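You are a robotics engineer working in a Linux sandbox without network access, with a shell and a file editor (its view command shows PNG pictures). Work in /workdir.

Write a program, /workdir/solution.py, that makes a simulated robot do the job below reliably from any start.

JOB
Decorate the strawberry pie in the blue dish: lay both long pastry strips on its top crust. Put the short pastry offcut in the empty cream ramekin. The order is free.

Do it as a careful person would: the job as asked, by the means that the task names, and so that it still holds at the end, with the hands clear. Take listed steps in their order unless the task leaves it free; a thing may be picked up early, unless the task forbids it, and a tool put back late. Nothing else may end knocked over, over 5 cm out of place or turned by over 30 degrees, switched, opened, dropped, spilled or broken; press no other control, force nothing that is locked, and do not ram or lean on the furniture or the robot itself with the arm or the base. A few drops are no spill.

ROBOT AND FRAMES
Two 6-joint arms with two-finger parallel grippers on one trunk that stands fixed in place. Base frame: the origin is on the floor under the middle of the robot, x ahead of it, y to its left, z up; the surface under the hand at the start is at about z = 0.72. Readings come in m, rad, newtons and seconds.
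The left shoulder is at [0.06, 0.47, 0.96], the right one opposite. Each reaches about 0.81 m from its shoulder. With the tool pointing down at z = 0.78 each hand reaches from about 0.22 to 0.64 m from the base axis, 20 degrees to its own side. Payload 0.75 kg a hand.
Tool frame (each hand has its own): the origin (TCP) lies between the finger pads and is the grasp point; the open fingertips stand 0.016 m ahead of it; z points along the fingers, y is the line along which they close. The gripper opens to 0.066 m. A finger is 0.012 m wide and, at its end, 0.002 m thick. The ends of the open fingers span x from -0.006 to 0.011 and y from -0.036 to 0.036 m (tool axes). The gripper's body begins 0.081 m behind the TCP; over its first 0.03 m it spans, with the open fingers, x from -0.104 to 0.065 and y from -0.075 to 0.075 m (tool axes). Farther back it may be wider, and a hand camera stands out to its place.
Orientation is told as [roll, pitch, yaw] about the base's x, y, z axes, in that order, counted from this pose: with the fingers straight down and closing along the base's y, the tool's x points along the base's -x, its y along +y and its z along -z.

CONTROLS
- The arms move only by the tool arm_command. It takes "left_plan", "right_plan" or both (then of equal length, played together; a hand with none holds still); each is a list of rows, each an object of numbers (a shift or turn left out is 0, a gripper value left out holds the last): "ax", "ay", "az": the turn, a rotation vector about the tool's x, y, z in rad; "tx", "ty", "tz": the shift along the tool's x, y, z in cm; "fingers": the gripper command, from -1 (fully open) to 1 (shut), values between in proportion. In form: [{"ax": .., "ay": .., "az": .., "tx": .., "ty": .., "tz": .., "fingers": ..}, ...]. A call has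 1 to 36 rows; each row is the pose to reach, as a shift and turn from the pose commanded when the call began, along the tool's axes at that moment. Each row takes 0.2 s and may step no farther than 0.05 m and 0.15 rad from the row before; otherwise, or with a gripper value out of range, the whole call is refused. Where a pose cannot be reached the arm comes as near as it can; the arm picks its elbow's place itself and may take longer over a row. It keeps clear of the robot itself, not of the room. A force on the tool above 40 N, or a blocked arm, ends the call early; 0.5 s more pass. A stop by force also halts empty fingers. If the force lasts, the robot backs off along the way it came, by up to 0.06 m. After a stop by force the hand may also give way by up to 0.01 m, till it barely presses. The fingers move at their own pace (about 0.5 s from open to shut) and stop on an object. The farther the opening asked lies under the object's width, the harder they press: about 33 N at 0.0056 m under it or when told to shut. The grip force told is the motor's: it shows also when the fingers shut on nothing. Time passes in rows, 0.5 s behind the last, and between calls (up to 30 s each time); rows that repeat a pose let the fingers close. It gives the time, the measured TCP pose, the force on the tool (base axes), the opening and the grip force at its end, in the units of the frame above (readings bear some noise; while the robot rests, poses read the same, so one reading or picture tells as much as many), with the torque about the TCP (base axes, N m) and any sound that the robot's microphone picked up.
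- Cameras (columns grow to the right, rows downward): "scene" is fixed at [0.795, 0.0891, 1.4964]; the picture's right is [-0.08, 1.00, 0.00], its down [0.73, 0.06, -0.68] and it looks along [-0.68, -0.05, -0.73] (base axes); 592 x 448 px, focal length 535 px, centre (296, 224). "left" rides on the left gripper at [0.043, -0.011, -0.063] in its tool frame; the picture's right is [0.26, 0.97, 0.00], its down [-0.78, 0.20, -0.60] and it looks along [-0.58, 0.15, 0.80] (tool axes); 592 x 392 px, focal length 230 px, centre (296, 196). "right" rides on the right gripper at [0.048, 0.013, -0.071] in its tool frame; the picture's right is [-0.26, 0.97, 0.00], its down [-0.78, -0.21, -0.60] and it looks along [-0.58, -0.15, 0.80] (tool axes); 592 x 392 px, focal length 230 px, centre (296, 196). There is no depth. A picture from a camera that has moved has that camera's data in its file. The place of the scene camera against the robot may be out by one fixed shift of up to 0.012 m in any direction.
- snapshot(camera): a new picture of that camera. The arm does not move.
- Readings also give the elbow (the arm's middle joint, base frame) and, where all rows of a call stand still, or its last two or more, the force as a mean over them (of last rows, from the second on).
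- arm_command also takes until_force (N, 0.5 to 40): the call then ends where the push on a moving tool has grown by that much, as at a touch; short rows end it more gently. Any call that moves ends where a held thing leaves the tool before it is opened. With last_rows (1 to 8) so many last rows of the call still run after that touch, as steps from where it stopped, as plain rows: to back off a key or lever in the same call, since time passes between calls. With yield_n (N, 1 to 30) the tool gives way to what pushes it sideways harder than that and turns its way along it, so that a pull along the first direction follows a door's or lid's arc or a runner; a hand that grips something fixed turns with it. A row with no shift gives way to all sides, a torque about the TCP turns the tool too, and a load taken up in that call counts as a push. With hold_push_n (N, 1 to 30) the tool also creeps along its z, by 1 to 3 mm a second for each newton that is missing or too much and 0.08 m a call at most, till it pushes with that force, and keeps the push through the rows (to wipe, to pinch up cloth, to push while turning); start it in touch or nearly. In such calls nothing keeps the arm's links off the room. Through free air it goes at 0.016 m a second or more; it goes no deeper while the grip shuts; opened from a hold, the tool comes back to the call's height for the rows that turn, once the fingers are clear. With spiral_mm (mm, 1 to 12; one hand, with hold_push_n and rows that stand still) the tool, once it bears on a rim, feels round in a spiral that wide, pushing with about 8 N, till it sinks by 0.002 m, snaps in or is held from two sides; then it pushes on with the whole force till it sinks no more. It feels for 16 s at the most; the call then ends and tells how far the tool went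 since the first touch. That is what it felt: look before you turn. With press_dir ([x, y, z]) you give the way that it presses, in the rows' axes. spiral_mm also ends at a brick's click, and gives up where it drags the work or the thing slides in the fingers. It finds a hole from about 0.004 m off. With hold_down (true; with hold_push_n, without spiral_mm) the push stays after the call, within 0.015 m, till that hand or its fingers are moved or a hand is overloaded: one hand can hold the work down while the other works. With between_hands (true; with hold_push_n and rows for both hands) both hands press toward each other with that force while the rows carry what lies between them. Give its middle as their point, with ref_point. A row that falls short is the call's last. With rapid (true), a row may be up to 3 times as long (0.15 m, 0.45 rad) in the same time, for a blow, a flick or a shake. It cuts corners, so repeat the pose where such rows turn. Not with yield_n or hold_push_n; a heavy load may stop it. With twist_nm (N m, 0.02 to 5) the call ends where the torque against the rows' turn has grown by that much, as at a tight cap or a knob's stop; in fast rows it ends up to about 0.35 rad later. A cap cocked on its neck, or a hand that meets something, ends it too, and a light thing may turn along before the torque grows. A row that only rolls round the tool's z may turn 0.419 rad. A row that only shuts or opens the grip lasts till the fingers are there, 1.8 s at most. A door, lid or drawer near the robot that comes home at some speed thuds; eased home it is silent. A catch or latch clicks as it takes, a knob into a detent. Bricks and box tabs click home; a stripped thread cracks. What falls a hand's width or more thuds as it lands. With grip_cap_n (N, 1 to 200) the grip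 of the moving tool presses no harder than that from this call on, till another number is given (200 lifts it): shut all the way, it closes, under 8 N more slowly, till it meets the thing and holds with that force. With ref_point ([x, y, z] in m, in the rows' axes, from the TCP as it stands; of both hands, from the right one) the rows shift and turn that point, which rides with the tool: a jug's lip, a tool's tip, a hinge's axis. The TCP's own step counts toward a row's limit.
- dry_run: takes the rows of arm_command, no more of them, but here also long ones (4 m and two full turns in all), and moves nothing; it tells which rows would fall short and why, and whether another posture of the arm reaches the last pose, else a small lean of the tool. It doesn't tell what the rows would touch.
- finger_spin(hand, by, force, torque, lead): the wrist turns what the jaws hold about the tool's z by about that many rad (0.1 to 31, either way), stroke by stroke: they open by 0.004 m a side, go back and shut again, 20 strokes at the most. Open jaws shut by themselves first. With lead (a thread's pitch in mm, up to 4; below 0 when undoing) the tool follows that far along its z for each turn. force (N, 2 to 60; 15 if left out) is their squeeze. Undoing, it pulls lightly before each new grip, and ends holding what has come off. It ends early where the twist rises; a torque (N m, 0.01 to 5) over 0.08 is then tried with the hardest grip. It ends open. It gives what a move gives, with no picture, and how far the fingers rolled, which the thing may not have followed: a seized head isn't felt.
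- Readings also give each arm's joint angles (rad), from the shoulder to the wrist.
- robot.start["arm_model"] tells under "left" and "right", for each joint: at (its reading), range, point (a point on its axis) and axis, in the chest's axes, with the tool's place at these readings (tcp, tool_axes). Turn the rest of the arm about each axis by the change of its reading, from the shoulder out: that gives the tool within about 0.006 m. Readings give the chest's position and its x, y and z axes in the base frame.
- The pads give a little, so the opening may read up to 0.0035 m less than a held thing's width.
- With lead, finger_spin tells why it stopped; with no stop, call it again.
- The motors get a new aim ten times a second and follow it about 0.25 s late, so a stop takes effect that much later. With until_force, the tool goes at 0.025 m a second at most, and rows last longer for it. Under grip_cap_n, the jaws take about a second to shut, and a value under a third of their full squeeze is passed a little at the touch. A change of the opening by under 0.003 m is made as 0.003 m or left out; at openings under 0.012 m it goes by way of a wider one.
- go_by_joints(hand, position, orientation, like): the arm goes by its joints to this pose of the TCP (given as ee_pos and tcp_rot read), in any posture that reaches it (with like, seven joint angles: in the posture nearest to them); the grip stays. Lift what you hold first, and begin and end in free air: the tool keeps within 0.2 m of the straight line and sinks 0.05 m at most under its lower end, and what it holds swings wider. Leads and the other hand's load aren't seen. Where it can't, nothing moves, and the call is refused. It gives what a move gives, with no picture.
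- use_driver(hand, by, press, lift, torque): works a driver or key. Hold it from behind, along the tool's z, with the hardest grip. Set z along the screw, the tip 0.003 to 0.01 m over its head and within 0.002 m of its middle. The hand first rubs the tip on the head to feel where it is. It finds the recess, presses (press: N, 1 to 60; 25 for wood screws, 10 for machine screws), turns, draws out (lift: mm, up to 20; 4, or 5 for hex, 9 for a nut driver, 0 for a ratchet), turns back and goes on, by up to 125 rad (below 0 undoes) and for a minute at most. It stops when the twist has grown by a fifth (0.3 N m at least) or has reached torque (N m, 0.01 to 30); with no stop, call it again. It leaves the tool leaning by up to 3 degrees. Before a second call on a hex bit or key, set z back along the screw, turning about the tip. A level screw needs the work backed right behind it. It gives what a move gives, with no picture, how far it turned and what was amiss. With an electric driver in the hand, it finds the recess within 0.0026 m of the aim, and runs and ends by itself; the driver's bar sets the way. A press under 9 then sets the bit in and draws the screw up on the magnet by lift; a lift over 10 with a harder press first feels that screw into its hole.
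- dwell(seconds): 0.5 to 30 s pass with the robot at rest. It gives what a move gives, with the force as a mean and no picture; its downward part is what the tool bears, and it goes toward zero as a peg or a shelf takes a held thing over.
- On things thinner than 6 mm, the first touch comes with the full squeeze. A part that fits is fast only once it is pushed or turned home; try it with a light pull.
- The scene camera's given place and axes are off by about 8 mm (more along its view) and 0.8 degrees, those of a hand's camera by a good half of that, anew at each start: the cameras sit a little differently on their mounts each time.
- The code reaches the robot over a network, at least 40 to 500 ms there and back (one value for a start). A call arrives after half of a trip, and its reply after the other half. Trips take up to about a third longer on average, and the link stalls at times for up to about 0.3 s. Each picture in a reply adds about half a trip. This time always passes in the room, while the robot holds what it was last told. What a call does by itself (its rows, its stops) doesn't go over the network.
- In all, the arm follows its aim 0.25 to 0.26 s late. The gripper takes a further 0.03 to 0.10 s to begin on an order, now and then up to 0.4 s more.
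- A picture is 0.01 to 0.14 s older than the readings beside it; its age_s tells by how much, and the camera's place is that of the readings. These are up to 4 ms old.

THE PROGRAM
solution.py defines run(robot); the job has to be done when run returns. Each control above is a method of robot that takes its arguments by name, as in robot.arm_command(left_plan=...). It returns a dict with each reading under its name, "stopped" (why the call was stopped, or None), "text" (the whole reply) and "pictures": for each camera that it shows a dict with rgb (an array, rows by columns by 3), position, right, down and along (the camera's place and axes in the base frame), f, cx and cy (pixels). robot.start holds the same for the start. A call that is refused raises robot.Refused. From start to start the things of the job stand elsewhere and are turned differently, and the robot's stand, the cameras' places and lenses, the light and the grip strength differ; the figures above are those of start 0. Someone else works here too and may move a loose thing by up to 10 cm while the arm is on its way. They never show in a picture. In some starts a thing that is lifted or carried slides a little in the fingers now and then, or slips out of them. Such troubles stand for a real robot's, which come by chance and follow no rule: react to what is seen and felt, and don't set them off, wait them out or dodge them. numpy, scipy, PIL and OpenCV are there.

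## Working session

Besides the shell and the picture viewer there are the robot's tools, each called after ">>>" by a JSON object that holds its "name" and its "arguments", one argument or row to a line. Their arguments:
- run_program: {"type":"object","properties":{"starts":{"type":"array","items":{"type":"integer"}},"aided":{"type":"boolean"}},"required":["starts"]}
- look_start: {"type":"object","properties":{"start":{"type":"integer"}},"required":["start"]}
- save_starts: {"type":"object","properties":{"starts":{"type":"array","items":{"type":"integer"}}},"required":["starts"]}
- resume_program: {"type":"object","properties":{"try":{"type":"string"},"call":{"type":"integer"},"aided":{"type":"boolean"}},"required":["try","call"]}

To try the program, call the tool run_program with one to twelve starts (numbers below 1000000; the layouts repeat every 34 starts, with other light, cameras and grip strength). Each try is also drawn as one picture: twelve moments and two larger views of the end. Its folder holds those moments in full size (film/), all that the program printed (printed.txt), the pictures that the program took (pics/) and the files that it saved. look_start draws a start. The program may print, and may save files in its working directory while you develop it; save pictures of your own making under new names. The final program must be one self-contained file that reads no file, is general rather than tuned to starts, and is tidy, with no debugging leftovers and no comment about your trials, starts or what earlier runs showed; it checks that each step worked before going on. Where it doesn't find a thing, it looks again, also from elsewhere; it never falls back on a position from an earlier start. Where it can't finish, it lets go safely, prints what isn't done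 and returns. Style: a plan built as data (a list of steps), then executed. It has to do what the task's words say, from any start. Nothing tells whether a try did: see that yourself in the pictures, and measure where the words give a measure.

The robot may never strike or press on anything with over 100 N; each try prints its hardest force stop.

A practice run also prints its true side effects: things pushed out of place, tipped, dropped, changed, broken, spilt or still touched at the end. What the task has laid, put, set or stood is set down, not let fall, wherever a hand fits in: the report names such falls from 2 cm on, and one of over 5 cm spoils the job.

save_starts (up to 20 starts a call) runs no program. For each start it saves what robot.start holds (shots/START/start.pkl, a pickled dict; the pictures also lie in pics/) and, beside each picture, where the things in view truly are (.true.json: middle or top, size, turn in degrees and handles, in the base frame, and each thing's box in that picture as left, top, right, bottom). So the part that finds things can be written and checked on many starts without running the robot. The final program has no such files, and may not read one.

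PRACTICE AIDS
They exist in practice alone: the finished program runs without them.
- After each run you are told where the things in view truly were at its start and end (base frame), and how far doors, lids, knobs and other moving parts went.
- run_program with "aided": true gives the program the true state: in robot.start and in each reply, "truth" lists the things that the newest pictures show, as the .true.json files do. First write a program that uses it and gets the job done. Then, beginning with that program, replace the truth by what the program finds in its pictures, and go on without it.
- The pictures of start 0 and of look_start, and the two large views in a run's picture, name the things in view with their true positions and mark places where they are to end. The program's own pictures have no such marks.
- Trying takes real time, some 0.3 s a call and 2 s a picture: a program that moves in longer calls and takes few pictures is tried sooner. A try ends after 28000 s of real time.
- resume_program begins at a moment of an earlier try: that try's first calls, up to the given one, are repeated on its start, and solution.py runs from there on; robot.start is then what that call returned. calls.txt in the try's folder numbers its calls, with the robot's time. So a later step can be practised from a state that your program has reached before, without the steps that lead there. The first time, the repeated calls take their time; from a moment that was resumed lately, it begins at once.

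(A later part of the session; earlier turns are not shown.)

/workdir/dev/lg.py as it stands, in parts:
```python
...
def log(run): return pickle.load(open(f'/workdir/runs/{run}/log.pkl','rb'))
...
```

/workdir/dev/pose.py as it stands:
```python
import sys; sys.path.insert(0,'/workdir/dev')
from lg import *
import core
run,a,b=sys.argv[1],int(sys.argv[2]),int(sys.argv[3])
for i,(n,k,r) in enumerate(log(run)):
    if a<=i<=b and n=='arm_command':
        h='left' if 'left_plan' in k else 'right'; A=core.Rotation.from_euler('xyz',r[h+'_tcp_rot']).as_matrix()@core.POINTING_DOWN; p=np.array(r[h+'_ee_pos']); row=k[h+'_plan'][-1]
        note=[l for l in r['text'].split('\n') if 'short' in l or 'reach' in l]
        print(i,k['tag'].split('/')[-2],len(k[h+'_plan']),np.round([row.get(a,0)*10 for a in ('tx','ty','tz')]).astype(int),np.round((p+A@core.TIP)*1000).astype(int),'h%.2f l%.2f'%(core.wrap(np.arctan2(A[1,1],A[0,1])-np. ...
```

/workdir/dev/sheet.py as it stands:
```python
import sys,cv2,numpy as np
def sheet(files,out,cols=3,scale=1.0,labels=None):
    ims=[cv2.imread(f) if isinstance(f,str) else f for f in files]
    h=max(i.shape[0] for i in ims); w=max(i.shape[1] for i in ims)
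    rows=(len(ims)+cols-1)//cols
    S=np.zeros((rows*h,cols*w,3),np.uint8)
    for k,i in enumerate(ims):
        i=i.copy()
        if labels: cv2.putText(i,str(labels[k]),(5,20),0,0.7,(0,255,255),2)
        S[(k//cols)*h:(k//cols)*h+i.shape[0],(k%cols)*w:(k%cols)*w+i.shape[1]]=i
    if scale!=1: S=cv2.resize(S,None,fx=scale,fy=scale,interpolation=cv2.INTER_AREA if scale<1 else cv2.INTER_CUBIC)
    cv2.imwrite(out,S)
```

>>> {"name": "run_program", "arguments": {
  "starts": [209,204,208,210,153,115,120,174],
  "aided": true
}}

```text
start 209: the program ran to its end; ended at 193 s after 161 calls; force stops 0; side effects: none; picture: runs/070_start209/film.png
truly, at the start (base frame, m): pastry offcut middle [0.379, -0.02, 0.722]; ramekin middle [0.329, -0.122, 0.743], turned -89.0 degrees; pastry strip middle [0.349, 0.078, 0.722]; strawberry pie middle [0.372, 0.387, 0.753]; pastry strip middle [0.449, 0.085, 0.722]; pie dish middle [0.372, 0.384, 0.751], turned 0.0 degrees; baking sheet middle [0.39, 0.38, 0.729], turned 0.0 degrees
truly, at the end (base frame, m): pastry offcut middle [0.33, -0.124, 0.73]; ramekin middle [0.329, -0.122, 0.743], turned -89.0 degrees; pastry strip middle [0.346, 0.361, 0.782]; strawberry pie middle [0.372, 0.387, 0.753]; pastry strip middle [0.413, 0.39, 0.779]; pie dish middle [0.372, 0.384, 0.751], turned 0.0 degrees; baking sheet middle [0.39, 0.38, 0.729], turned 0.0 degrees
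o39R 14.6 >10.9 >r H36 f36:0 ok
s46L 16.4 >12.2 >p H53 f57^10:0 ok
s36L 13.4 >10.0 >p H41 f58^16:0 ok
calls 162 real 357

start 204: the program ran to its end; ended at 179 s after 166 calls; force stops 0; side effects: none; picture: runs/070_start204/film.png
truly, at the start (base frame, m): pastry offcut middle [0.379, -0.07, 0.722]; ramekin middle [0.255, -0.263, 0.743], turned -52.0 degrees; pastry strip middle [0.349, 0.028, 0.722]; strawberry pie middle [0.372, 0.337, 0.753]; pastry strip middle [0.449, 0.035, 0.722]; pie dish middle [0.372, 0.334, 0.751], turned 0.0 degrees; baking sheet middle [0.39, 0.33, 0.729], turned 0.0 degrees
truly, at the end (base frame, m): pastry offcut middle [0.256, -0.186, 0.73]; ramekin middle [0.261, -0.182, 0.743], turned -50.0 degrees; pastry strip middle [0.335, 0.31, 0.782]; strawberry pie middle [0.372, 0.337, 0.753]; pastry strip middle [0.411, 0.342, 0.779]; pie dish middle [0.372, 0.334, 0.751], turned 0.0 degrees; baking sheet middle [0.39, 0.33, 0.729], turned 0.0 degrees
o37R 14.3 >10.7! >8.3 >r H34 f36:0 ok
s44L 16.3 >12.2 >p H51 f56^10:0 ok
s34L 13.3 >10.0 >p H40 f55^16:0 ok
calls 167 real 326

start 208: the program ran to its end; ended at 244 s after 217 calls; force stops 0; side effects: none; picture: runs/070_start208/film.png
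truly, at the start (base frame, m): pastry offcut middle [0.671, 0.077, 0.722]; ramekin middle [0.615, -0.098, 0.743], turned 6.0 degrees; pastry strip middle [0.581, 0.125, 0.722]; strawberry pie middle [0.378, 0.36, 0.753]; pastry strip middle [0.646, 0.201, 0.722]; pie dish middle [0.38, 0.358, 0.751], turned 45.0 degrees; baking sheet middle [0.396, 0.368, 0.729], turned 45.0 degrees
truly, at the end (base frame, m): pastry offcut middle [0.576, -0.054, 0.731]; ramekin middle [0.57, -0.065, 0.743], turned 5.0 degrees; pastry strip middle [0.36, 0.323, 0.782]; strawberry pie middle [0.378, 0.36, 0.753]; pastry strip middle [0.395, 0.38, 0.78]; pie dish middle [0.38, 0.358, 0.751], turned 45.0 degrees; baking sheet middle [0.396, 0.368, 0.729], turned 45.0 degrees
s64L l24 17.1 >11.1 >p H41 f53^12:0 ok
s56L l16 13.2 >8.6 >p H30 f48^15:0 ok
o66L l42 14.3 >5.4 >t f41 f41:0 o45R l8 12.5 >6.4! >5.4 >r H40 f45:0 ok
calls 218 real 499

start 210: the program ran to its end; ended at 349 s after 279 calls; force stops 0; side effects: none; picture: runs/070_start210/film.png
truly, at the start (base frame, m): pastry offcut middle [0.671, 0.077, 0.722]; ramekin middle [0.684, -0.159, 0.743], turned 76.0 degrees; pastry strip middle [0.581, 0.125, 0.722]; strawberry pie middle [0.378, 0.36, 0.753]; pastry strip middle [0.646, 0.201, 0.722]; pie dish middle [0.38, 0.358, 0.751], turned 45.0 degrees; baking sheet middle [0.396, 0.368, 0.729], turned 45.0 degrees
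truly, at the end (base frame, m): pastry offcut middle [0.703, -0.143, 0.748]; ramekin middle [0.676, -0.164, 0.743], turned 81.0 degrees; pastry strip middle [0.355, 0.333, 0.782]; strawberry pie middle [0.378, 0.36, 0.753]; pastry strip middle [0.41, 0.389, 0.781]; pie dish middle [0.38, 0.358, 0.751], turned 45.0 degrees; baking sheet middle [0.396, 0.368, 0.729], turned 45.0 degrees
s67L l24 16.7 >10.8 >p H37 f47^13:0 ok
s60L l16 13.3 >8.6 >p H28 f46^14:0 ok
o69L l44 14.0 >5.3 gone:0 Setback: the offcut did not come up.
o61L l24 14.1 >9.1! >6.3 >t H50 f50:0 o45R l28 9.3 >3.7 >r H52 f42^-6:1 Setback: the offcut does not show at the ramekin.
Not done: 1 of 1 offcut(s) not seen to lie at the ramekin.
calls 280 real 643

start 153: the program ran to its end; ended at 350 s after 277 calls; force stops 0; side effects: none; picture: runs/070_start153/film.png
truly, at the start (base frame, m): pastry offcut middle [0.671, 0.077, 0.722]; ramekin middle [0.57, -0.103, 0.743], turned -26.0 degrees; pastry strip middle [0.581, 0.126, 0.722]; strawberry pie middle [0.378, 0.36, 0.753]; pastry strip middle [0.646, 0.201, 0.722]; pie dish middle [0.38, 0.358, 0.751], turned 45.0 degrees; baking sheet middle [0.396, 0.368, 0.729], turned 45.0 degrees
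truly, at the end (base frame, m): pastry offcut middle [0.497, -0.051, 0.725]; ramekin middle [0.57, -0.103, 0.743], turned -26.0 degrees; pastry strip middle [0.358, 0.324, 0.781]; strawberry pie middle [0.378, 0.36, 0.753]; pastry strip middle [0.449, 0.412, 0.777]; pie dish middle [0.38, 0.358, 0.751], turned 45.0 degrees; baking sheet middle [0.396, 0.368, 0.729], turned 45.0 degrees
s65L l24 17.4 >11.3! >10.3 >p H40 H108:82 w H110:27 w H108:31 w f48^12:0 ok
s58L l16 13.2 >8.6 >p H28 f48^12:0 ok
o67L l42 14.4 >5.5! >t H28 Setback: the left hand did not get to [ 0.51 -0.04  0.75].
Setback: the left hand did not get to [ 0.53 -0.04  0.86].
Setback: the left hand did not get to [ 0.53 -0.03  0.86].
Setback: the left hand did not get to [ 0.5  -0.    0.86].
Not done: 1 of 1 offcut(s) not seen to lie at the ramekin.
calls 278 real 1318

start 115: the program ran to its end; ended at 376 s after 317 calls; force stops 1, the hardest at 40 N; side effects: none; picture: runs/070_start115/film.png
truly, at the start (base frame, m): pastry offcut middle [0.671, 0.077, 0.722]; ramekin middle [0.647, -0.142, 0.743], turned -91.0 degrees; pastry strip middle [0.581, 0.125, 0.722]; strawberry pie middle [0.378, 0.36, 0.753]; pastry strip middle [0.646, 0.201, 0.722]; pie dish middle [0.38, 0.358, 0.751], turned 45.0 degrees; baking sheet middle [0.396, 0.368, 0.729], turned 45.0 degrees
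truly, at the end (base frame, m): pastry offcut middle [0.67, -0.142, 0.73]; ramekin middle [0.648, -0.145, 0.743], turned -89.0 degrees; pastry strip middle [0.356, 0.33, 0.781]; strawberry pie middle [0.378, 0.36, 0.753]; pastry strip middle [0.397, 0.368, 0.779]; pie dish middle [0.38, 0.358, 0.751], turned 45.0 degrees; baking sheet middle [0.396, 0.368, 0.729], turned 45.0 degrees
s66L l24 17.2 >11.2 >p H53 f73^11:0 ok
s59L l16 13.8 >9.0 >p H30 f48^14:0 ok
o68L l44 14.6 >5.6! >t H32 H36:251 w f44:0   STOP 185 ['straddle', 'move', 'play'] stopped in row 4 (right hand): the force on the tool passed its limit at 40 N (the readings are from after the stop); the commanded pose is now the measured one
Setback: the right hand ran into something.
Setback: the fingers did not come to rest on the table.
Setback: the fingers did not come to rest on the table.
Setback: the fingers did not come to rest on the table.
o41R l24 14.4 >5.0! >r H31 f39:0 Setback: the offcut does not show at the ramekin.
Not done: 1 of 1 offcut(s) not seen to lie at the ramekin.
calls 318 real 778

start 120: the program ran to its end; ended at 425 s after 270 calls; force stops 0; side effects: none; picture: runs/070_start120/film.png
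truly, at the start (base frame, m): pastry offcut middle [0.671, 0.077, 0.722]; ramekin middle [0.624, -0.102, 0.743], turned -125.0 degrees; pastry strip middle [0.581, 0.125, 0.722]; strawberry pie middle [0.378, 0.36, 0.753]; pastry strip middle [0.646, 0.201, 0.722]; pie dish middle [0.38, 0.358, 0.751], turned 45.0 degrees; baking sheet middle [0.396, 0.368, 0.729], turned 45.0 degrees
truly, at the end (base frame, m): pastry offcut middle [0.626, -0.106, 0.732]; ramekin middle [0.619, -0.105, 0.743], turned -123.0 degrees; pastry strip middle [0.363, 0.311, 0.781]; strawberry pie middle [0.378, 0.36, 0.753]; pastry strip middle [0.375, 0.391, 0.78]; pie dish middle [0.38, 0.358, 0.751], turned 45.0 degrees; baking sheet middle [0.396, 0.368, 0.729], turned 45.0 degrees
s64L l22 16.7 >10.9 >p H34 f45^12:1 ok
s57L l18 13.2 >8.6 >p H28 f45^13:0 ok
o66L l42 14.0 >5.3 gone:0 Setback: the offcut did not come up.
o61L l28 13.9 >7.6! >6.6 >t H49 f43:0 o41R l18 9.4 >3.7 >r H48 f48:0 ok
calls 271 real 778

start 174: the program ran to its end; ended at 249 s after 199 calls; force stops 0; side effects: none; picture: runs/070_start174/film.png
truly, at the start (base frame, m): pastry offcut middle [0.671, 0.077, 0.722]; ramekin middle [0.615, -0.098, 0.743], turned 6.0 degrees; pastry strip middle [0.581, 0.125, 0.722]; strawberry pie middle [0.378, 0.36, 0.753]; pastry strip middle [0.646, 0.201, 0.722]; pie dish middle [0.38, 0.358, 0.751], turned 45.0 degrees; baking sheet middle [0.396, 0.368, 0.729], turned 45.0 degrees
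truly, at the end (base frame, m): pastry offcut middle [0.61, -0.08, 0.732]; ramekin middle [0.611, -0.098, 0.743], turned 6.0 degrees; pastry strip middle [0.363, 0.326, 0.783]; strawberry pie middle [0.378, 0.36, 0.753]; pastry strip middle [0.393, 0.363, 0.779]; pie dish middle [0.38, 0.358, 0.751], turned 45.0 degrees; baking sheet middle [0.396, 0.368, 0.729], turned 45.0 degrees
s65L l24 16.9 >11.0 >p H40 f59^11:0 ok
s58L l16 13.3 >8.6 >p H29 f45^16:0 ok
o67L l42 14.1 >5.4! >t f37 f38:0 o45R l18 15.0 >7.8 >r H40 f42:0 ok
calls 200 real 507
```

```bash
cd /workdir; python3 - <<'E'
import sys; sys.path.insert(0,'dev')
from lg import *
L=log('070_start153'); print([(i,k['tag'].split('/')[-2]) for i,(n,k,r) in enumerate(L) if k and 'swing' in k['tag']]); print(L[0][2]['arm_model']['left'] if 0 else [np.round(j['range'],2).tolist() for j in L[0][2]['arm_model']['left']['joints']] if 'joints' in L[0][2]['arm_model']['left'] else L[0][2]['arm_model']['left'].keys())
E
python3 dev/pose.py 070_start153 232 262 j | cut -c1-210
```

```text
[(34, 'swing'), (159, 'swing'), (160, 'move'), (161, 'move'), (162, 'move'), (163, 'move'), (217, 'swing')]
dict_keys(['at', 'range', 'point', 'axis', 'slides', 'tcp', 'tool_axes'])
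232 move 4 [-59 -13 -63] [494 -30 782] h-0.02 l0.30 R603 [-6  6 -3] [ 0.88  1.24  0.37 -0.09  1.25  0.9 ] left hand out of reach, approached as far as the arm can: row 1 (row 1: joint 2 at its end (1 is at 
233 lower 1 [ 2  2 10] [495 -31 789] h-0.02 l0.30 R604 [ 5 -7  1] [ 0.88  1.24  0.35 -0.08  1.26  0.89] left hand out of reach, approached as far as the arm can: row 1 (row 1: joint 2 at its end (1 is at 
234 lower 1 [0 0 2] [493 -29 784] h-0.02 l0.28 R604 [ 10 -12   0] [ 0.87  1.24  0.36 -0.06  1.26  0.88] left hand out of reach, approached as far as the arm can: row 1 (row 1: joint 2 at its end (1 is at 
235 lower 1 [ 2  1 10] [492 -29 785] h-0.02 l0.28 R604 [ 2 -4  0] [ 0.87  1.24  0.36 -0.04  1.27  0.87] left hand out of reach, approached as far as the arm can: row 1 (row 1: joint 2 at its end (1 is at 
236 lower 1 [0 0 2] [491 -27 780] h-0.02 l0.27 R603 [ 12 -14  -1] [ 0.86  1.24  0.37 -0.03  1.27  0.87] left hand out of reach, approached as far as the arm can: row 1 (row 1: joint 2 at its end (1 is at 
237 lower 1 [-1  0 10] [491 -26 780] h-0.01 l0.26 R603 [ 2 -1 -1] [ 0.86  1.24  0.37 -0.02  1.27  0.87] left hand out of reach, approached as far as the arm can: row 1 (row 1: joint 2 at its end (1 is at 
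238 lower 1 [0 0 2] [490 -26 780] h-0.01 l0.26 R603 [ 6 -6 -3] [ 0.86  1.24  0.37 -0.01  1.27  0.87] left hand out of reach, approached as far as the arm can: row 1 (row 1: joint 2 at its end (1 is at 
239 lower 1 [0 0 2] [490 -26 787] h-0.00 l0.26 R604 [-5  5  1] [0.85 1.24 0.35 0.   1.3  0.86] left hand out of reach, approached as far as the arm can: row 1 (row 1: joint 2 at its end (1 is at 
240 lower 1 [0 0 2] [487 -23 778] h-0.01 l0.24 R603 [ 12 -14  -1] [0.85 1.24 0.37 0.02 1.29 0.85] left hand out of reach, approached as far as the arm can: row 1 (row 1: joint 2 at its end (1 is at 
241 lower 1 [-2 -2 11] [489 -26 791] h-0.01 l0.26 R605 [-15  16   2] [0.84 1.24 0.33 0.04 1.32 0.85] left hand out of reach, approached as far as the arm can: row 1 (row 1: joint 2 at its end (1 is at 
242 lower 1 [0 0 2] [487 -23 785] h-0.00 l0.24 R604 [-13  13   1] [0.84 1.24 0.34 0.04 1.32 0.85] left hand out of reach, approached as far as the arm can: row 1 (row 1: joint 2 at its end (1 is at 
243 lower 1 [-3 -2 11] [487 -23 785] h-0.00 l0.24 R604 [-6  6  0] [0.84 1.24 0.34 0.04 1.32 0.85] left hand out of reach, approached as far as the arm can: row 1 (row 1: joint 2 at its end (1 is at 
244 lower 1 [0 0 2] [486 -24 785] h0.00 l0.24 R604 [-3  2  1] [0.84 1.24 0.34 0.06 1.32 0.84] left hand out of reach, approached as far as the arm can: row 1 (row 1: joint 2 at its end (1 is at 
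245 lower 1 [0 0 2] [484 -20 778] h0.00 l0.23 R604 [ 11 -13  -1] [0.84 1.24 0.36 0.06 1.31 0.84] left hand out of reach, approached as far as the arm can: row 1 (row 1: joint 2 at its end (1 is at 
246 lower 1 [-3 -2 11] [483 -20 778] h0.01 l0.23 R604 [-11  11  -1] [0.83 1.24 0.36 0.08 1.32 0.84] left hand out of reach, approached as far as the arm can: row 1 (row 1: joint 2 at its end (1 is at 
247 lower 1 [0 0 2] [482 -19 775] h0.00 l0.23 R603 [  9 -11  -2] [0.83 1.24 0.38 0.09 1.31 0.82] left hand out of reach, approached as far as the arm can: row 1 (row 1: joint 2 at its end (1 is at 
248 lower 1 [-3 -2 11] [482 -20 781] h0.00 l0.23 R604 [-13  13   1] [0.82 1.24 0.35 0.1  1.33 0.82] left hand out of reach, approached as far as the arm can: row 1 (row 1: joint 2 at its end (1 is at 
249 lower 1 [0 0 2] [482 -20 782] h0.01 l0.24 R604 [-6  6  0] [0.82 1.24 0.35 0.11 1.34 0.82] left hand out of reach, approached as far as the arm can: row 1 (row 1: joint 2 at its end (1 is at 
250 lower 1 [0 0 2] [479 -17 776] h0.01 l0.22 R604 [-10  12  -1] [0.82 1.24 0.37 0.12 1.34 0.82] left hand out of reach, approached as far as the arm can: row 1 (row 1: joint 2 at its end (1 is at 
251 lower 1 [-3 -2 11] [480 -18 782] h0.01 l0.23 R604 [-9  8  2] [0.82 1.24 0.35 0.13 1.35 0.82] left hand out of reach, approached as far as the arm can: row 1 (row 1: joint 2 at its end (1 is at 
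252 lower 1 [0 0 2] [478 -16 778] h0.02 l0.23 R604 [-12  12   0] [0.81 1.24 0.36 0.14 1.35 0.82] left hand out of reach, approached as far as the arm can: row 1 (row 1: joint 2 at its end (1 is at 
253 lower 1 [-4 -2 11] [477 -15 771] h0.02 l0.22 R603 [ 14 -15  -2] [0.81 1.24 0.39 0.14 1.34 0.81] left hand out of reach, approached as far as the arm can: row 1 (row 1: joint 2 at its end (1 is at 
254 lower 1 [-4 -2 11] [476 -14 768] h0.02 l0.22 R603 [  9 -11  -2] [0.81 1.24 0.4  0.15 1.33 0.81] left hand out of reach, approached as far as the arm can: row 1 (row 1: joint 2 at its end (1 is at 
255 lower 1 [-4 -2 11] [475 -13 767] h0.02 l0.22 R602 [ 15 -16  -2] [0.81 1.24 0.4  0.16 1.33 0.8 ] left hand out of reach, approached as far as the arm can: row 1 (row 1: joint 2 at its end (1 is at 
256 lower 1 [-4 -2 11] [476 -14 772] h0.02 l0.23 R603 [-13  13   0] [0.8  1.24 0.39 0.16 1.34 0.8 ] left hand out of reach, approached as far as the arm can: row 1 (row 1: joint 2 at its end (1 is at 
257 lower 1 [0 0 2] [474 -12 766] h0.03 l0.23 R602 [ 15 -16  -2] [0.8  1.24 0.4  0.16 1.33 0.8 ] left hand out of reach, approached as far as the arm can: row 1 (row 1: joint 2 at its end (1 is at 
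258 lower 1 [-4 -2 11] [474 -12 766] h0.03 l0.23 R602 [ 14 -15  -1] [0.8  1.24 0.41 0.17 1.34 0.8 ] left hand out of reach, approached as far as the arm can: row 1 (row 1: joint 2 at its end (1 is at 
259 lower 1 [0 0 2] [474 -13 768] h0.03 l0.24 R602 [ 3 -4 -2] [0.8  1.24 0.4  0.18 1.34 0.8 ] 
260 lower 1 [0 0 2] [472 -10 763] h0.03 l0.24 R602 [ 8 -8 -3] [0.79 1.24 0.42 0.19 1.34 0.78] 
261 lower 1 [-4 -2 11] [472 -10 763] h0.03 l0.24 R602 [ 12 -13  -3] [0.79 1.24 0.42 0.19 1.34 0.78] left hand out of reach, approached as far as the arm can: row 1 (row 1: joint 2 at its end (1 is at 
262 lower 1 [0 0 2] [471  -9 765] h0.03 l0.24 R602 [-4  3 -2] [0.79 1.24 0.42 0.2  1.35 0.78] 
```

```bash
cd /workdir; python3 dev/pose.py 070_start153 217 232 j | cut -c1-150; python3 dev/pose.py 070_start153 263 280 j | cut -c1-150 | tail -12; python3 - <<'E'
import sys; sys.path.insert(0,'dev')
from lg import *
L=log('070_start153'); print(np.round(L[0][2]['arm_model']['left']['range'],2).tolist()); print([l[:400] for l in L[232][2]['text'].split('\n') if 'reach' in l])
E
```

```text
217 swing 9 [  15 -198 -134] [493 -35 816] h-0.06 l0.78 R565 [-12  20   4] [ 1.04  0.99  0.93 -0.82  0.87  1.43] 
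221 move 10 [26  0 65] [498 -40 789] h-0.03 l0.41 R601 [-18  24   2] [ 0.93  1.21  0.44 -0.24  1.15  0.98] left hand out of reach, approached as far a
222 move 6 [ 0  5 42] [498 -40 787] h-0.03 l0.39 R603 [-16  21   4] [ 0.92  1.23  0.4  -0.22  1.18  0.97] left hand out of reach, approached as far as
223 move 6 [-1  4 41] [497 -39 785] h-0.03 l0.38 R602 [-6  6  3] [ 0.92  1.23  0.4  -0.2   1.18  0.96] left hand out of reach, approached as far as th
224 move 6 [-3  3 39] [497 -39 784] h-0.03 l0.37 R602 [ 5 -6  2] [ 0.91  1.23  0.41 -0.18  1.18  0.95] left hand out of reach, approached as far as th
225 move 4 [-65 -10 -62] [497 -38 785] h-0.03 l0.36 R603 [-17  22   2] [ 0.91  1.23  0.4  -0.17  1.2   0.94] left hand out of reach, approached as far
226 move 4 [-64 -10 -60] [497 -36 788] h-0.03 l0.35 R603 [-17  21   2] [ 0.9   1.23  0.38 -0.15  1.21  0.93] left hand out of reach, approached as far
227 move 4 [-62 -12 -59] [497 -36 789] h-0.02 l0.34 R604 [-16  17   2] [ 0.9   1.24  0.36 -0.14  1.23  0.92] left hand out of reach, approached as far
228 move 4 [-60 -13 -58] [495 -34 784] h-0.02 l0.33 R603 [  8 -11   1] [ 0.9   1.24  0.37 -0.14  1.23  0.92] left hand out of reach, approached as far
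229 move 4 [-61 -10 -64] [496 -32 784] h-0.03 l0.32 R604 [  7 -11   0] [ 0.89  1.24  0.37 -0.12  1.23  0.91] left hand out of reach, approached as far
230 move 4 [-60 -13 -65] [496 -33 793] h-0.02 l0.32 R604 [-14  15   2] [ 0.89  1.24  0.34 -0.11  1.25  0.9 ] left hand out of reach, approached as far
231 move 4 [-57 -11 -57] [495 -32 786] h-0.02 l0.31 R604 [-8 10  0] [ 0.88  1.24  0.36 -0.1   1.25  0.9 ] left hand out of reach, approached as far as
232 move 4 [-59 -13 -63] [494 -30 782] h-0.02 l0.30 R603 [-6  6 -3] [ 0.88  1.24  0.37 -0.09  1.25  0.9 ] left hand out of reach, approached as far as
266 lower 1 [0 0 2] [468  -8 766] h0.04 l0.26 R602 [-15  13   0] [0.78 1.24 0.41 0.23 1.36 0.78] 
267 lower 1 [0 0 2] [466  -5 759] h0.04 l0.25 R601 [ 12 -12  -3] [0.78 1.24 0.44 0.23 1.35 0.78] 
268 lower 1 [-5 -2 10] [465  -5 759] h0.04 l0.26 R601 [ 17 -18  -3] [0.78 1.24 0.44 0.24 1.35 0.77] left hand out of reach, approached as far as the a
269 lower 1 [0 0 2] [466  -7 768] h0.04 l0.26 R602 [-17  15   2] [0.78 1.24 0.41 0.24 1.38 0.77] 
270 lower 1 [0 0 2] [464  -4 761] h0.04 l0.26 R602 [ 14 -15   0] [0.78 1.24 0.43 0.24 1.37 0.77] 
271 lower 1 [-5 -2 10] [463  -4 759] h0.05 l0.26 R601 [ 12 -13  -1] [0.78 1.24 0.44 0.25 1.37 0.77] left hand out of reach, approached as far as the a
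272 lower 1 [-5 -2 10] [464  -4 759] h0.05 l0.26 R601 [10 -9 -2] [0.78 1.24 0.44 0.25 1.36 0.77] left hand out of reach, approached as far as the arm 
273 set_opening 2 [0 0 0] [465  -4 762] h0.04 l0.27 R602 [-16  15   0] [0.78 1.24 0.43 0.26 1.37 0.77] 
274 move 4 [ -23  -26 -102] [464  -3 766] h0.04 l0.27 R602 [ 4 -5 -2] [0.78 1.24 0.42 0.25 1.39 0.77] left hand out of reach, approached as far as the
275 move 4 [-23 -26 -98] [469  -3 784] h0.05 l0.28 R604 [-15  14   1] [0.77 1.24 0.36 0.26 1.44 0.78] left hand out of reach, approached as far as the
276 move 3 [-20 -23 -81] [469  -1 782] h0.05 l0.27 R604 [ 7 -7 -2] [0.76 1.24 0.36 0.26 1.44 0.78] left hand out of reach, approached as far as the ar
277 move 3 [-20 -25 -82] [467   1 782] h0.05 l0.28 R603 [-9  7 -2] [0.76 1.24 0.36 0.27 1.45 0.78] left hand out of reach, approached as far as the ar
[[-3.05, 3.05], [-1.82, 1.22], [0.0, 0.0], [0.03, 3.11], [-3.05, 3.05], [-1.83, 2.2], [-3.05, 3.05]]
['left hand out of reach, approached as far as the arm can: row 1 (row 1: joint 2 at its end (1 is at the shoulder); short by 0.02 m and 0.105 rad)']
```

```bash
cd /workdir; python3 dev/pose.py 070_start115 178 205 j | cut -c1-150
```

```text
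178 move 2 [11  4 37] [407  17 831] h1.05 l0.42 R518 [ -8 -11   2] [ 0.94  0.7   1.28  0.07  0.74 -0.15] 
180 move 2 [  1  -1 -37] [397   6 844] h1.05 l0.45 R502 [14 17 -3] [ 0.92  0.63  1.39  0.17  0.7  -0.23] 
181 move 1 [ -7  -2 -19] [399   3 865] h1.05 l0.48 R497 [13 17 -3] [ 0.91  0.58  1.41  0.18  0.7  -0.24] 
182 move 6 [-47   8  26] [415  57 887] h1.84 l0.68 R568 [-19 -18   0] [ 0.8   0.85  0.91  0.65  1.11 -1.26] 
183 move 5 [79 -2 98] [414  57 762] h1.87 l0.65 R571 [-17 -18   6] [ 0.79  1.08  0.87  0.71  1.01 -1.39] 
185 move 4 [-25 -11  50] [413 108 753] h1.82 l0.71 R588 [-12 -13   3] [ 0.86  1.2   0.68  0.71  0.92 -1.32] 
186 move 8 [ -82 -195  -64] [ 356  214 1042] h0.04 l0.01 R492 [-11   9  -7] [ 0.71  0.11  1.44 -0.01  1.58  0.75] 
187 move 5 [ -32   -5 -120] [427  56 848] h1.82 l0.67 R571 [19 20 -5] [ 0.78  0.93  0.88  0.67  1.08 -1.29] 
188 move 1 [-11   0 -13] [426  53 859] h1.84 l0.67 R571 [-2  0 -9] [ 0.78  0.92  0.87  0.67  1.11 -1.29] 
189 move 14 [ -67  175 -193] [ 280  -64 1061] h-0.02 l0.09 R546 [ 0 -2 -9] [ 1.09  0.31  1.1  -0.04  1.65  1.1 ] 
191 move 8 [ 80 189  71] [270 396 969] h0.04 l0.01 R321 [12 -4  4] [ 0.33 -0.4   2.22  0.    1.33  0.38] 
192 move 14 [-128   66  211] [424  17 886] h1.77 l0.67 R543 [-17 -14  -1] [ 0.74  0.74  1.11  0.69  1.04 -1.31] 
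193 move 2 [36 -3 42] [426  18 836] h1.79 l0.66 R544 [2 3 6] [ 0.73  0.83  1.11  0.71  1.   -1.38] 
195 move 4 [ -5   5 100] [404  75 754] h1.71 l0.62 R550 [-14 -16   7] [ 0.88  1.    1.06  0.66  0.72 -1.28] 
196 move 1 [-7 -2 -3] [407  80 758] h1.71 l0.63 R552 [-13 -17   6] [ 0.88  1.    1.04  0.65  0.71 -1.28] 
198 move 3 [-9 -2 35] [408 109 737] h1.71 l0.64 R576 [-17 -22   6] [ 0.91  1.14  0.83  0.6   0.75 -1.19] 
200 lower 1 [6 4 6] [407 110 735] h1.70 l0.65 R575 [7 3 8] [ 0.91  1.15  0.84  0.62  0.74 -1.2 ] 
201 lower 1 [5 4 5] [408 109 735] h1.70 l0.65 R574 [12  8 10] [ 0.91  1.14  0.85  0.63  0.72 -1.21] 
202 lower 1 [1 0 2] [408 109 735] h1.70 l0.65 R573 [ -8 -14  14] [ 0.91  1.14  0.85  0.63  0.72 -1.21] 
203 move 8 [ -79 -188  -77] [ 356  216 1049] h0.05 l0.03 R492 [-10   9  -8] [ 0.71  0.09  1.44 -0.01  1.58  0.75] 
204 move 5 [ -29  -11 -141] [409  48 830] h1.73 l0.59 R541 [15 18 -6] [ 0.84  0.82  1.13  0.58  0.86 -1.22] 
205 move 2 [-17  -8 -30] [415  46 865] h1.72 l0.63 R539 [16 18 -5] [ 0.82  0.76  1.14  0.59  0.87 -1.22] 
```

```bash
cd /workdir; wc -l dev/src/*; cat dev/src/b_arm.py
```

```text
   398 dev/src/a_see.py
   286 dev/src/b_arm.py
    51 dev/src/bench.py
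    79 dev/src/bn.py
   514 dev/src/c_job.py
     4 dev/src/m.py
    40 dev/src/probe.py
    16 dev/src/v1.py
    23 dev/src/v2.py
    13 dev/src/v3.py
     7 dev/src/v4.py
     8 dev/src/v5.py
    10 dev/src/v6.py
     9 dev/src/v7.py
    25 dev/src/v8.py
    19 dev/src/w1.py
    19 dev/src/w10.py
    23 dev/src/w11.py
    17 dev/src/w12.py
    26 dev/src/w13.py
    38 dev/src/w14.py
    43 dev/src/w15.py
    37 dev/src/w16.py
    20 dev/src/w2.py
    14 dev/src/w3.py
     5 dev/src/w4.py
     6 dev/src/w5.py
    32 dev/src/w6.py
    16 dev/src/w7.py
    14 dev/src/w8.py
    21 dev/src/w9.py
    54 dev/src/x1.py
     7 dev/src/x1a.py
    58 dev/src/x2.py
     3 dev/src/x2a.py
    62 dev/src/x3.py
     3 dev/src/x3a.py
    13 dev/src/x4.py
    32 dev/src/y1.py
    42 dev/src/y2.py
    24 dev/src/y3.py
    32 dev/src/z1.py
    21 dev/src/z_dev.py
  2184 total


# ------------------------------------------------------------------------------------- reaching

SHOULDERS = {"left": np.array([0.06, 0.47, 0.96]), "right": np.array([0.06, -0.47, 0.96])}
PARKING = {"left": np.array([0.27, 0.40, 0.97]), "right": np.array([0.27, -0.40, 0.97])}
PLATFORM_FRONT, PLATFORM_TOP = 0.18, 0.833
# From the shoulder to the wrist. In a stretched arm the joints' friction reads as a collision, so the
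# full reach is kept for taking things from the table.
EASY_REACH, SAFE_REACH, FULL_REACH = 0.545, 0.572, 0.59
LEVEL_LEAN = 0.03  # the finger ends are level at this lean
STEEP_LEAN = 0.57
# In the tool's axes: the wrist, and the outermost corners of the gripper's body.
WRIST = np.array([0.0, 0.0, -0.2])
BODY = np.array([[x, side * y, z] for side in (-1, 1) for x, y, z in (
    (0.03, 0.075, -0.075), (-0.03, 0.075, -0.075), (0.065, 0.025, -0.07), (-0.12, 0.025, -0.081))])
HEADINGS = np.radians(np.arange(0, 360, 10))
LEANS = np.radians(np.arange(-22, 51, 2))
GLANCE_LEAN = 0.82  # for seeing the finger ends past a rim
EASY_SKEWS = {"offcut": 0.2, "strip": 0.06}
LIFT_OFF = (0.015, 0.04, 0.075, 0.11)  # row by row, gathering speed


@dataclass(frozen=True)
class Stance:
    """How a hand stands: the fingers close across the heading and lean forward along it."""
    heading: float
    lean: float
    strain: float = 0.0


def tool_axes(heading, lean):
    angles = np.stack(np.broadcast_arrays(np.negative(lean), heading), axis=-1)
    return Rotation.from_euler("yz", angles).as_matrix() @ POINTING_DOWN


def bearing(hand, xy):
    offset = np.asarray(xy)[..., :2] - SHOULDERS[hand][:2]
    return np.arctan2(offset[..., 1], offset[..., 0])


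def strain(hand, tip, headings, leans, vessels):
    """Rate how hard stances are at a place: 0 is easy, infinite is out of reach or in collision."""
    axes = tool_axes(headings, leans)
    reach = distance(tip + axes @ (WRIST - TIP), SHOULDERS[hand])
    roll = abs(wrap(headings - bearing(hand, tip)))
    body = tip + (BODY - TIP) @ axes.transpose(0, 2, 1)
    room = np.minimum(body[..., 2] - TABLE, np.maximum(body[..., 0] - PLATFORM_FRONT, body[..., 2] - PLATFORM_TOP))
    for vessel, xy in vessels.items():
        room = np.minimum(room, np.maximum(distance(body[..., :2], xy) - vessel.radius - 0.015,
                                           body[..., 2] - vessel.rim - 0.013))
    room = room.min(axis=1)
    slant = abs(leans - LEVEL_LEAN)  # even a slight one leaves the pinch to the fingers' corners
    cost = (np.maximum(reach - EASY_REACH, 0) / 0.03) ** 2 + 3 * np.tanh(slant / 0.1) + (slant / 0.25) ** 2 \
        + (roll / 2) ** 2 + (np.maximum(0.03 - room, 0) / 0.01) ** 2
    return np.where((reach < FULL_REACH) & (room > 0.004) & (roll < 2.6), cost, np.inf)


def best_stance(hand, tip, vessels, headings=HEADINGS, penalties=0.0, leans=LEANS):
    """Choose the easiest stance at a place from among some headings, each with its penalty."""
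    index, leans = grid(np.arange(len(headings)), leans).reshape(-1, 2).T
    penalties = np.broadcast_to(penalties, len(headings))[index.astype(int)]
    headings = np.asarray(headings)[index.astype(int)]
    costs = strain(hand, tip, headings, leans, vessels) + penalties
    best, outward = costs.argmin(), bearing(hand, tip)
    return Stance(outward + wrap(headings[best] - outward), leans[best], costs[best])


def gripping_stance(hand, piece, vessels):
    """Choose the stance for taking a piece across its width, with some skew where that is needed."""
    skews = np.radians(spread(50, 10))
    headings = np.concatenate([piece.angle + skews, piece.angle + np.pi + skews])
    penalties = (skews / EASY_SKEWS[piece.kind]) ** 2
    return best_stance(hand, at_height(piece.xy, TABLE), vessels, headings, np.tile(penalties, 2))


def glancing_stance(hand, tip, vessels, heading, bare_table):
    """Choose a stance near a heading in which the camera sees the finger ends against the bare table."""
    background = tip[:2] + 3 * (tip[2] - TABLE) * direction(HEADINGS)
    clutter = distance(background[:, None], bare_table).min(axis=1, initial=0.1) / 0.04
    outward = np.maximum(np.cos(HEADINGS - bearing(hand, tip)), 0)  # leaning that way flips the wrist
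    penalties = clutter ** 2 + 4 * outward ** 2 + 0.5 * wrap(HEADINGS - heading) ** 2
    stance = best_stance(hand, tip, vessels, HEADINGS, penalties, [GLANCE_LEAN])
    return stance if np.isfinite(stance.strain) else Stance(heading, GLANCE_LEAN)


def grip_row(opening):
    return {"fingers": float(1 - 2 * opening / FULL_OPENING)}


class Setback(Exception):
    """A step did not work, so the table has to be surveyed again."""


class Arm:
    """One arm with its hand and camera. The joints are soft, so every move goes by the readings."""

    def __init__(self, robot, hand):
        self.robot, self.hand = robot, hand
        self.reading = robot.start
        self.error = np.eye(3)
        self.stance = Stance(0.0, 0.0)
        self.home = self.tip
        self.load = None
        shift, quality = fit_camera_mount(View(robot.start["pictures"][hand]), self.tcp, self.axes, self.opening)
        self.mount = shift if quality > 0.35 else np.zeros(3)
        self.look(robot.start["pictures"][hand])

    @property
    def tcp(self):
        return np.array(self.reading[f"{self.hand}_ee_pos"])

    @property
    def read_axes(self):
        return Rotation.from_euler("xyz", self.reading[f"{self.hand}_tcp_rot"]).as_matrix() @ POINTING_DOWN

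    @property
    def axes(self):
        """The tool's true axes: the read ones, with the error that the camera has shown."""
        return self.read_axes @ self.error

    @property
    def tip(self):
        return self.tcp + self.axes @ TIP

    @property
    def opening(self):
        return self.reading[f"{self.hand}_gripper_width"]

    @property
    def push(self):
        """The upward force on the fingers, together with the joints' friction."""
        return self.reading[f"{self.hand}_wrist_force"][2]

    def look(self, picture=None, level=True):
        """Take a picture, and level both it and the tool's axes by the table where that shows."""
        view = View(picture or self.robot.snapshot(camera=self.hand)["pictures"][self.hand])
        view.position += self.read_axes @ self.mount
        view.swing(self.axes @ self.read_axes.T, self.tcp)
        tilt = fit_table_tilt(view) if level else None
        if tilt is not None:
            error = self.read_axes.T @ tilt @ self.axes
            if np.linalg.norm(turn_vector(error)) < 0.16:
                self.error = error
                view.swing(tilt, self.tcp)
        return view

    def axes_for(self, tip, stance):
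        """Return the tool's axes for a stance, tipped about the finger ends if the wrist would be too far out."""
        axes, shoulder = tool_axes(stance.heading, stance.lean), SHOULDERS[self.hand]
        reach = SAFE_REACH if self.load else np.interp(tip[2] - TABLE, (0.02, 0.05), (FULL_REACH, SAFE_REACH))
        for _ in range(30):
            tool = axes @ (self.error.T @ WRIST - TIP)
            if distance(tip + tool, shoulder) > reach:
                axes = turn(0.01 * unit(np.cross(tool, shoulder - tip))) @ axes
        return axes

    def play(self, rows):
        """Run rows; soft pastry comes and goes in the grip's sense, so only other stops count."""
        self.reading = self.robot.arm_command(**{f"{self.hand}_plan": rows})
        if self.reading["stopped"] and "left the tool" not in self.reading["stopped"]:
            raise Setback(f"the {self.hand} hand ran into something")

    def row(self, shift, twist=(0, 0, 0), opening=None):
        """Write a shift (base axes) and a turn (tool axes) of the aim as a row."""
        values = np.r_[100 * self.read_axes.T @ shift, twist].tolist()
        return dict(zip(("tx", "ty", "tz", "ax", "ay", "az"), values), **({} if opening is None else grip_row(opening)))

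    def command(self, shift, twist=np.zeros(3), pace=0.03, opening=None):
        """Shift and turn the aim by at most `pace` in each row."""
        count = max(1, np.linalg.norm(shift) / pace, np.linalg.norm(twist) / min(0.14, 5 * pace))
        count = min(int(np.ceil(count)), 36)
        self.play([self.row(share * shift, share * twist, opening) for share in np.arange(1, count + 1) / count])

    def move(self, tip, stance=None, within=0.01, pace=0.03, opening=None):
        """Take the finger ends straight to a place, and make up for what the soft joints leave."""
        stance = stance or self.stance
        if abs(stance.heading - self.stance.heading) > 2.4:
            halfway = Stance((stance.heading + self.stance.heading) / 2, (stance.lean + self.stance.lean) / 2)
            self.move((tip + self.tip) / 2, halfway, 0.05, pace, opening)
        self.stance = stance
        axes = self.axes_for(tip, stance)
        for _ in range(4):
            twist = self.error @ turn_vector(self.axes.T @ axes)
            if distance(tip, self.tip) < within and np.linalg.norm(twist) < 0.02 + 2 * within:
                return
            self.command(tip - axes @ TIP - self.tcp, twist, pace, opening)
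        if distance(tip, self.tip) > within + 0.02:
            raise Setback(f"the {self.hand} hand did not get to {np.round(tip, 2)}")

    def rise(self, height, pace=0.03):
        """Draw the hand back along its fingers, but no more than upward, to at least that height."""
        gain = height - self.tip[2]
        if gain > 0.015:
            back = min(gain, 0.08) * np.tan(self.stance.lean) * direction(self.stance.heading)
            self.move(at_height(self.tip[:2] - back, height), within=0.015, pace=pace)

    def lift_clear(self, tip):
        """Rise a little, to a place. A leaning hand first turns about the shoulder, or its wrist would swing back."""
        if self.stance.lean > 0.3:
            outward, offset = direction(bearing(self.hand, self.tip)), self.tcp - SHOULDERS[self.hand]
            twist = 0.7 * (tip[2] - self.tip[2]) / (offset[:2] @ outward) * np.cross(at_height(outward, 0.0), UP)
            self.command(np.cross(twist, offset), self.read_axes.T @ twist, pace=0.01)
        self.move(tip, within=0.006, pace=0.01)

    def travel(self, tip, stance, pace=0.03, opening=None):
        """Go to a place over the top of everything that stands on the table."""
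        self.rise(TRAVEL_HEIGHT, pace)
        if distance(tip[:2], self.tip[:2]) > 0.04 or abs(stance.heading - self.stance.heading) > 0.3:
            self.move(at_height(tip[:2], max(tip[2], TRAVEL_HEIGHT)), stance, 0.025, pace, opening)
        self.move(tip, stance, pace=pace, opening=opening)

    def swing(self, tip, stance):
        """Lift a load and carry it to a place in one go, as pastry draws out while it hangs."""
        start, axes = self.tip, self.axes_for(at_height(tip[:2], TRAVEL_HEIGHT), stance)
        inward = (0.5 if self.stance.lean > STEEP_LEAN else 0.1) * direction(bearing(self.hand, start))
        top = TRAVEL_HEIGHT - start[2]
        lifts = [at_height(-lift * inward, lift) for lift in LIFT_OFF if lift < top]
        lifted = lifts[-1] if lifts else np.zeros(3)
        shift, twist = tip - start + (self.axes - axes) @ TIP, self.error @ turn_vector(self.axes.T @ axes)
        count = int(np.ceil(max(3, distance(shift[:2], lifted[:2]) / 0.042, np.linalg.norm(twist) / 0.13)))
        if abs(stance.heading - self.stance.heading) < 2.4 and count < 30:
            heights = np.r_[np.full(count - 2, top), np.linspace(top, max(shift[2], top - 0.05), 3)[1:]]
            heights[0] = min(top, lifted[2] + 0.025)
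            shares = np.arange(1, count + 1) / count
            path = np.column_stack([lifted[:2] + np.outer(shares, shift[:2] - lifted[:2]), heights])
            rows = [self.row(point, share * twist) for point, share in zip(path, shares)]
            self.play([self.row(lift) for lift in lifts] + rows)
            if not self.reading["stopped"]:
                self.stance = stance
                return
        self.travel(tip, stance, pace=0.045)

    def lower(self, xy, height):
        """Creep down over a place, to a height or till the fingers are held up; tell if they were."""
        axes = self.axes_for(at_height(xy, height), self.stance)
        stalls, pushes = 0, []
        for _ in range(40):
            before = self.tip
            if before[2] < height + 0.0015:
                break
            sideways = np.clip(0.7 * (xy - before[:2]), -0.004, 0.004) * (stalls == 0)
            down = np.clip(0.6 * (before[2] - max(height, TABLE + 0.003)), 0.002, 0.01 if stalls == 0 else 0.002)
            self.command(np.r_[sideways, -down], 0.3 * self.error @ turn_vector(self.axes.T @ axes))
            stalls = stalls + 1 if before[2] - self.tip[2] < 0.0006 else 0
            pushes.append(self.push)
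            # Friction alone can stall the joints for a while, but it does not raise the push.
            bearing_down = self.push > min(np.median(pushes[:3]), 6) + 4
            if stalls >= (2 if bearing_down else 5 if self.tip[2] < max(height, TABLE) + 0.008 else 9):
                return True
        return False

    def set_opening(self, opening):
        for _ in range(2):
            if abs(self.opening - opening) > 0.002:
                self.play([grip_row(opening)] * 2)

    def squeeze(self, opening):
        """Close on pastry, and tell if that went smoothly.

        At its touch the fingers may overshoot and come back, which leaves them loose in the dent.
        They then take longer than a row that stands still, or they do not keep their opening.
        """
        readings = []
        for row in ({}, {}, grip_row(opening), {}, {}):
            self.play([row])
            readings.append((self.reading["time"], self.opening))
        times, openings = np.transpose(readings)
        still, closing, *waits = np.diff(times)
        return not 0.42 < closing - min(still, *waits) < 3 and np.ptp(openings[2:]) < 0.001

    def sway(self, reach):
        """Swing the hand from side to side as it rises a little, which shakes off pastry that barely clings."""
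        sides = (1, 1, -1, -1) * 5 + (0,)
        self.play([self.row(side * reach * self.read_axes[:, 1] + height * UP)
                   for side, height in zip(sides, np.linspace(0, 0.005, len(sides)))])

    def wipe(self, stroke, force, lowest):
        """Creep down till the fingers bear on something with a force, and draw them along it."""
        least = self.push
        for _ in range(16):
            if self.push > least + force or self.tip[2] < lowest:
                break
            self.command(-0.0015 * UP)
            least = min(least, self.push)
        self.command(at_height(stroke, 0.0), pace=0.004)
```

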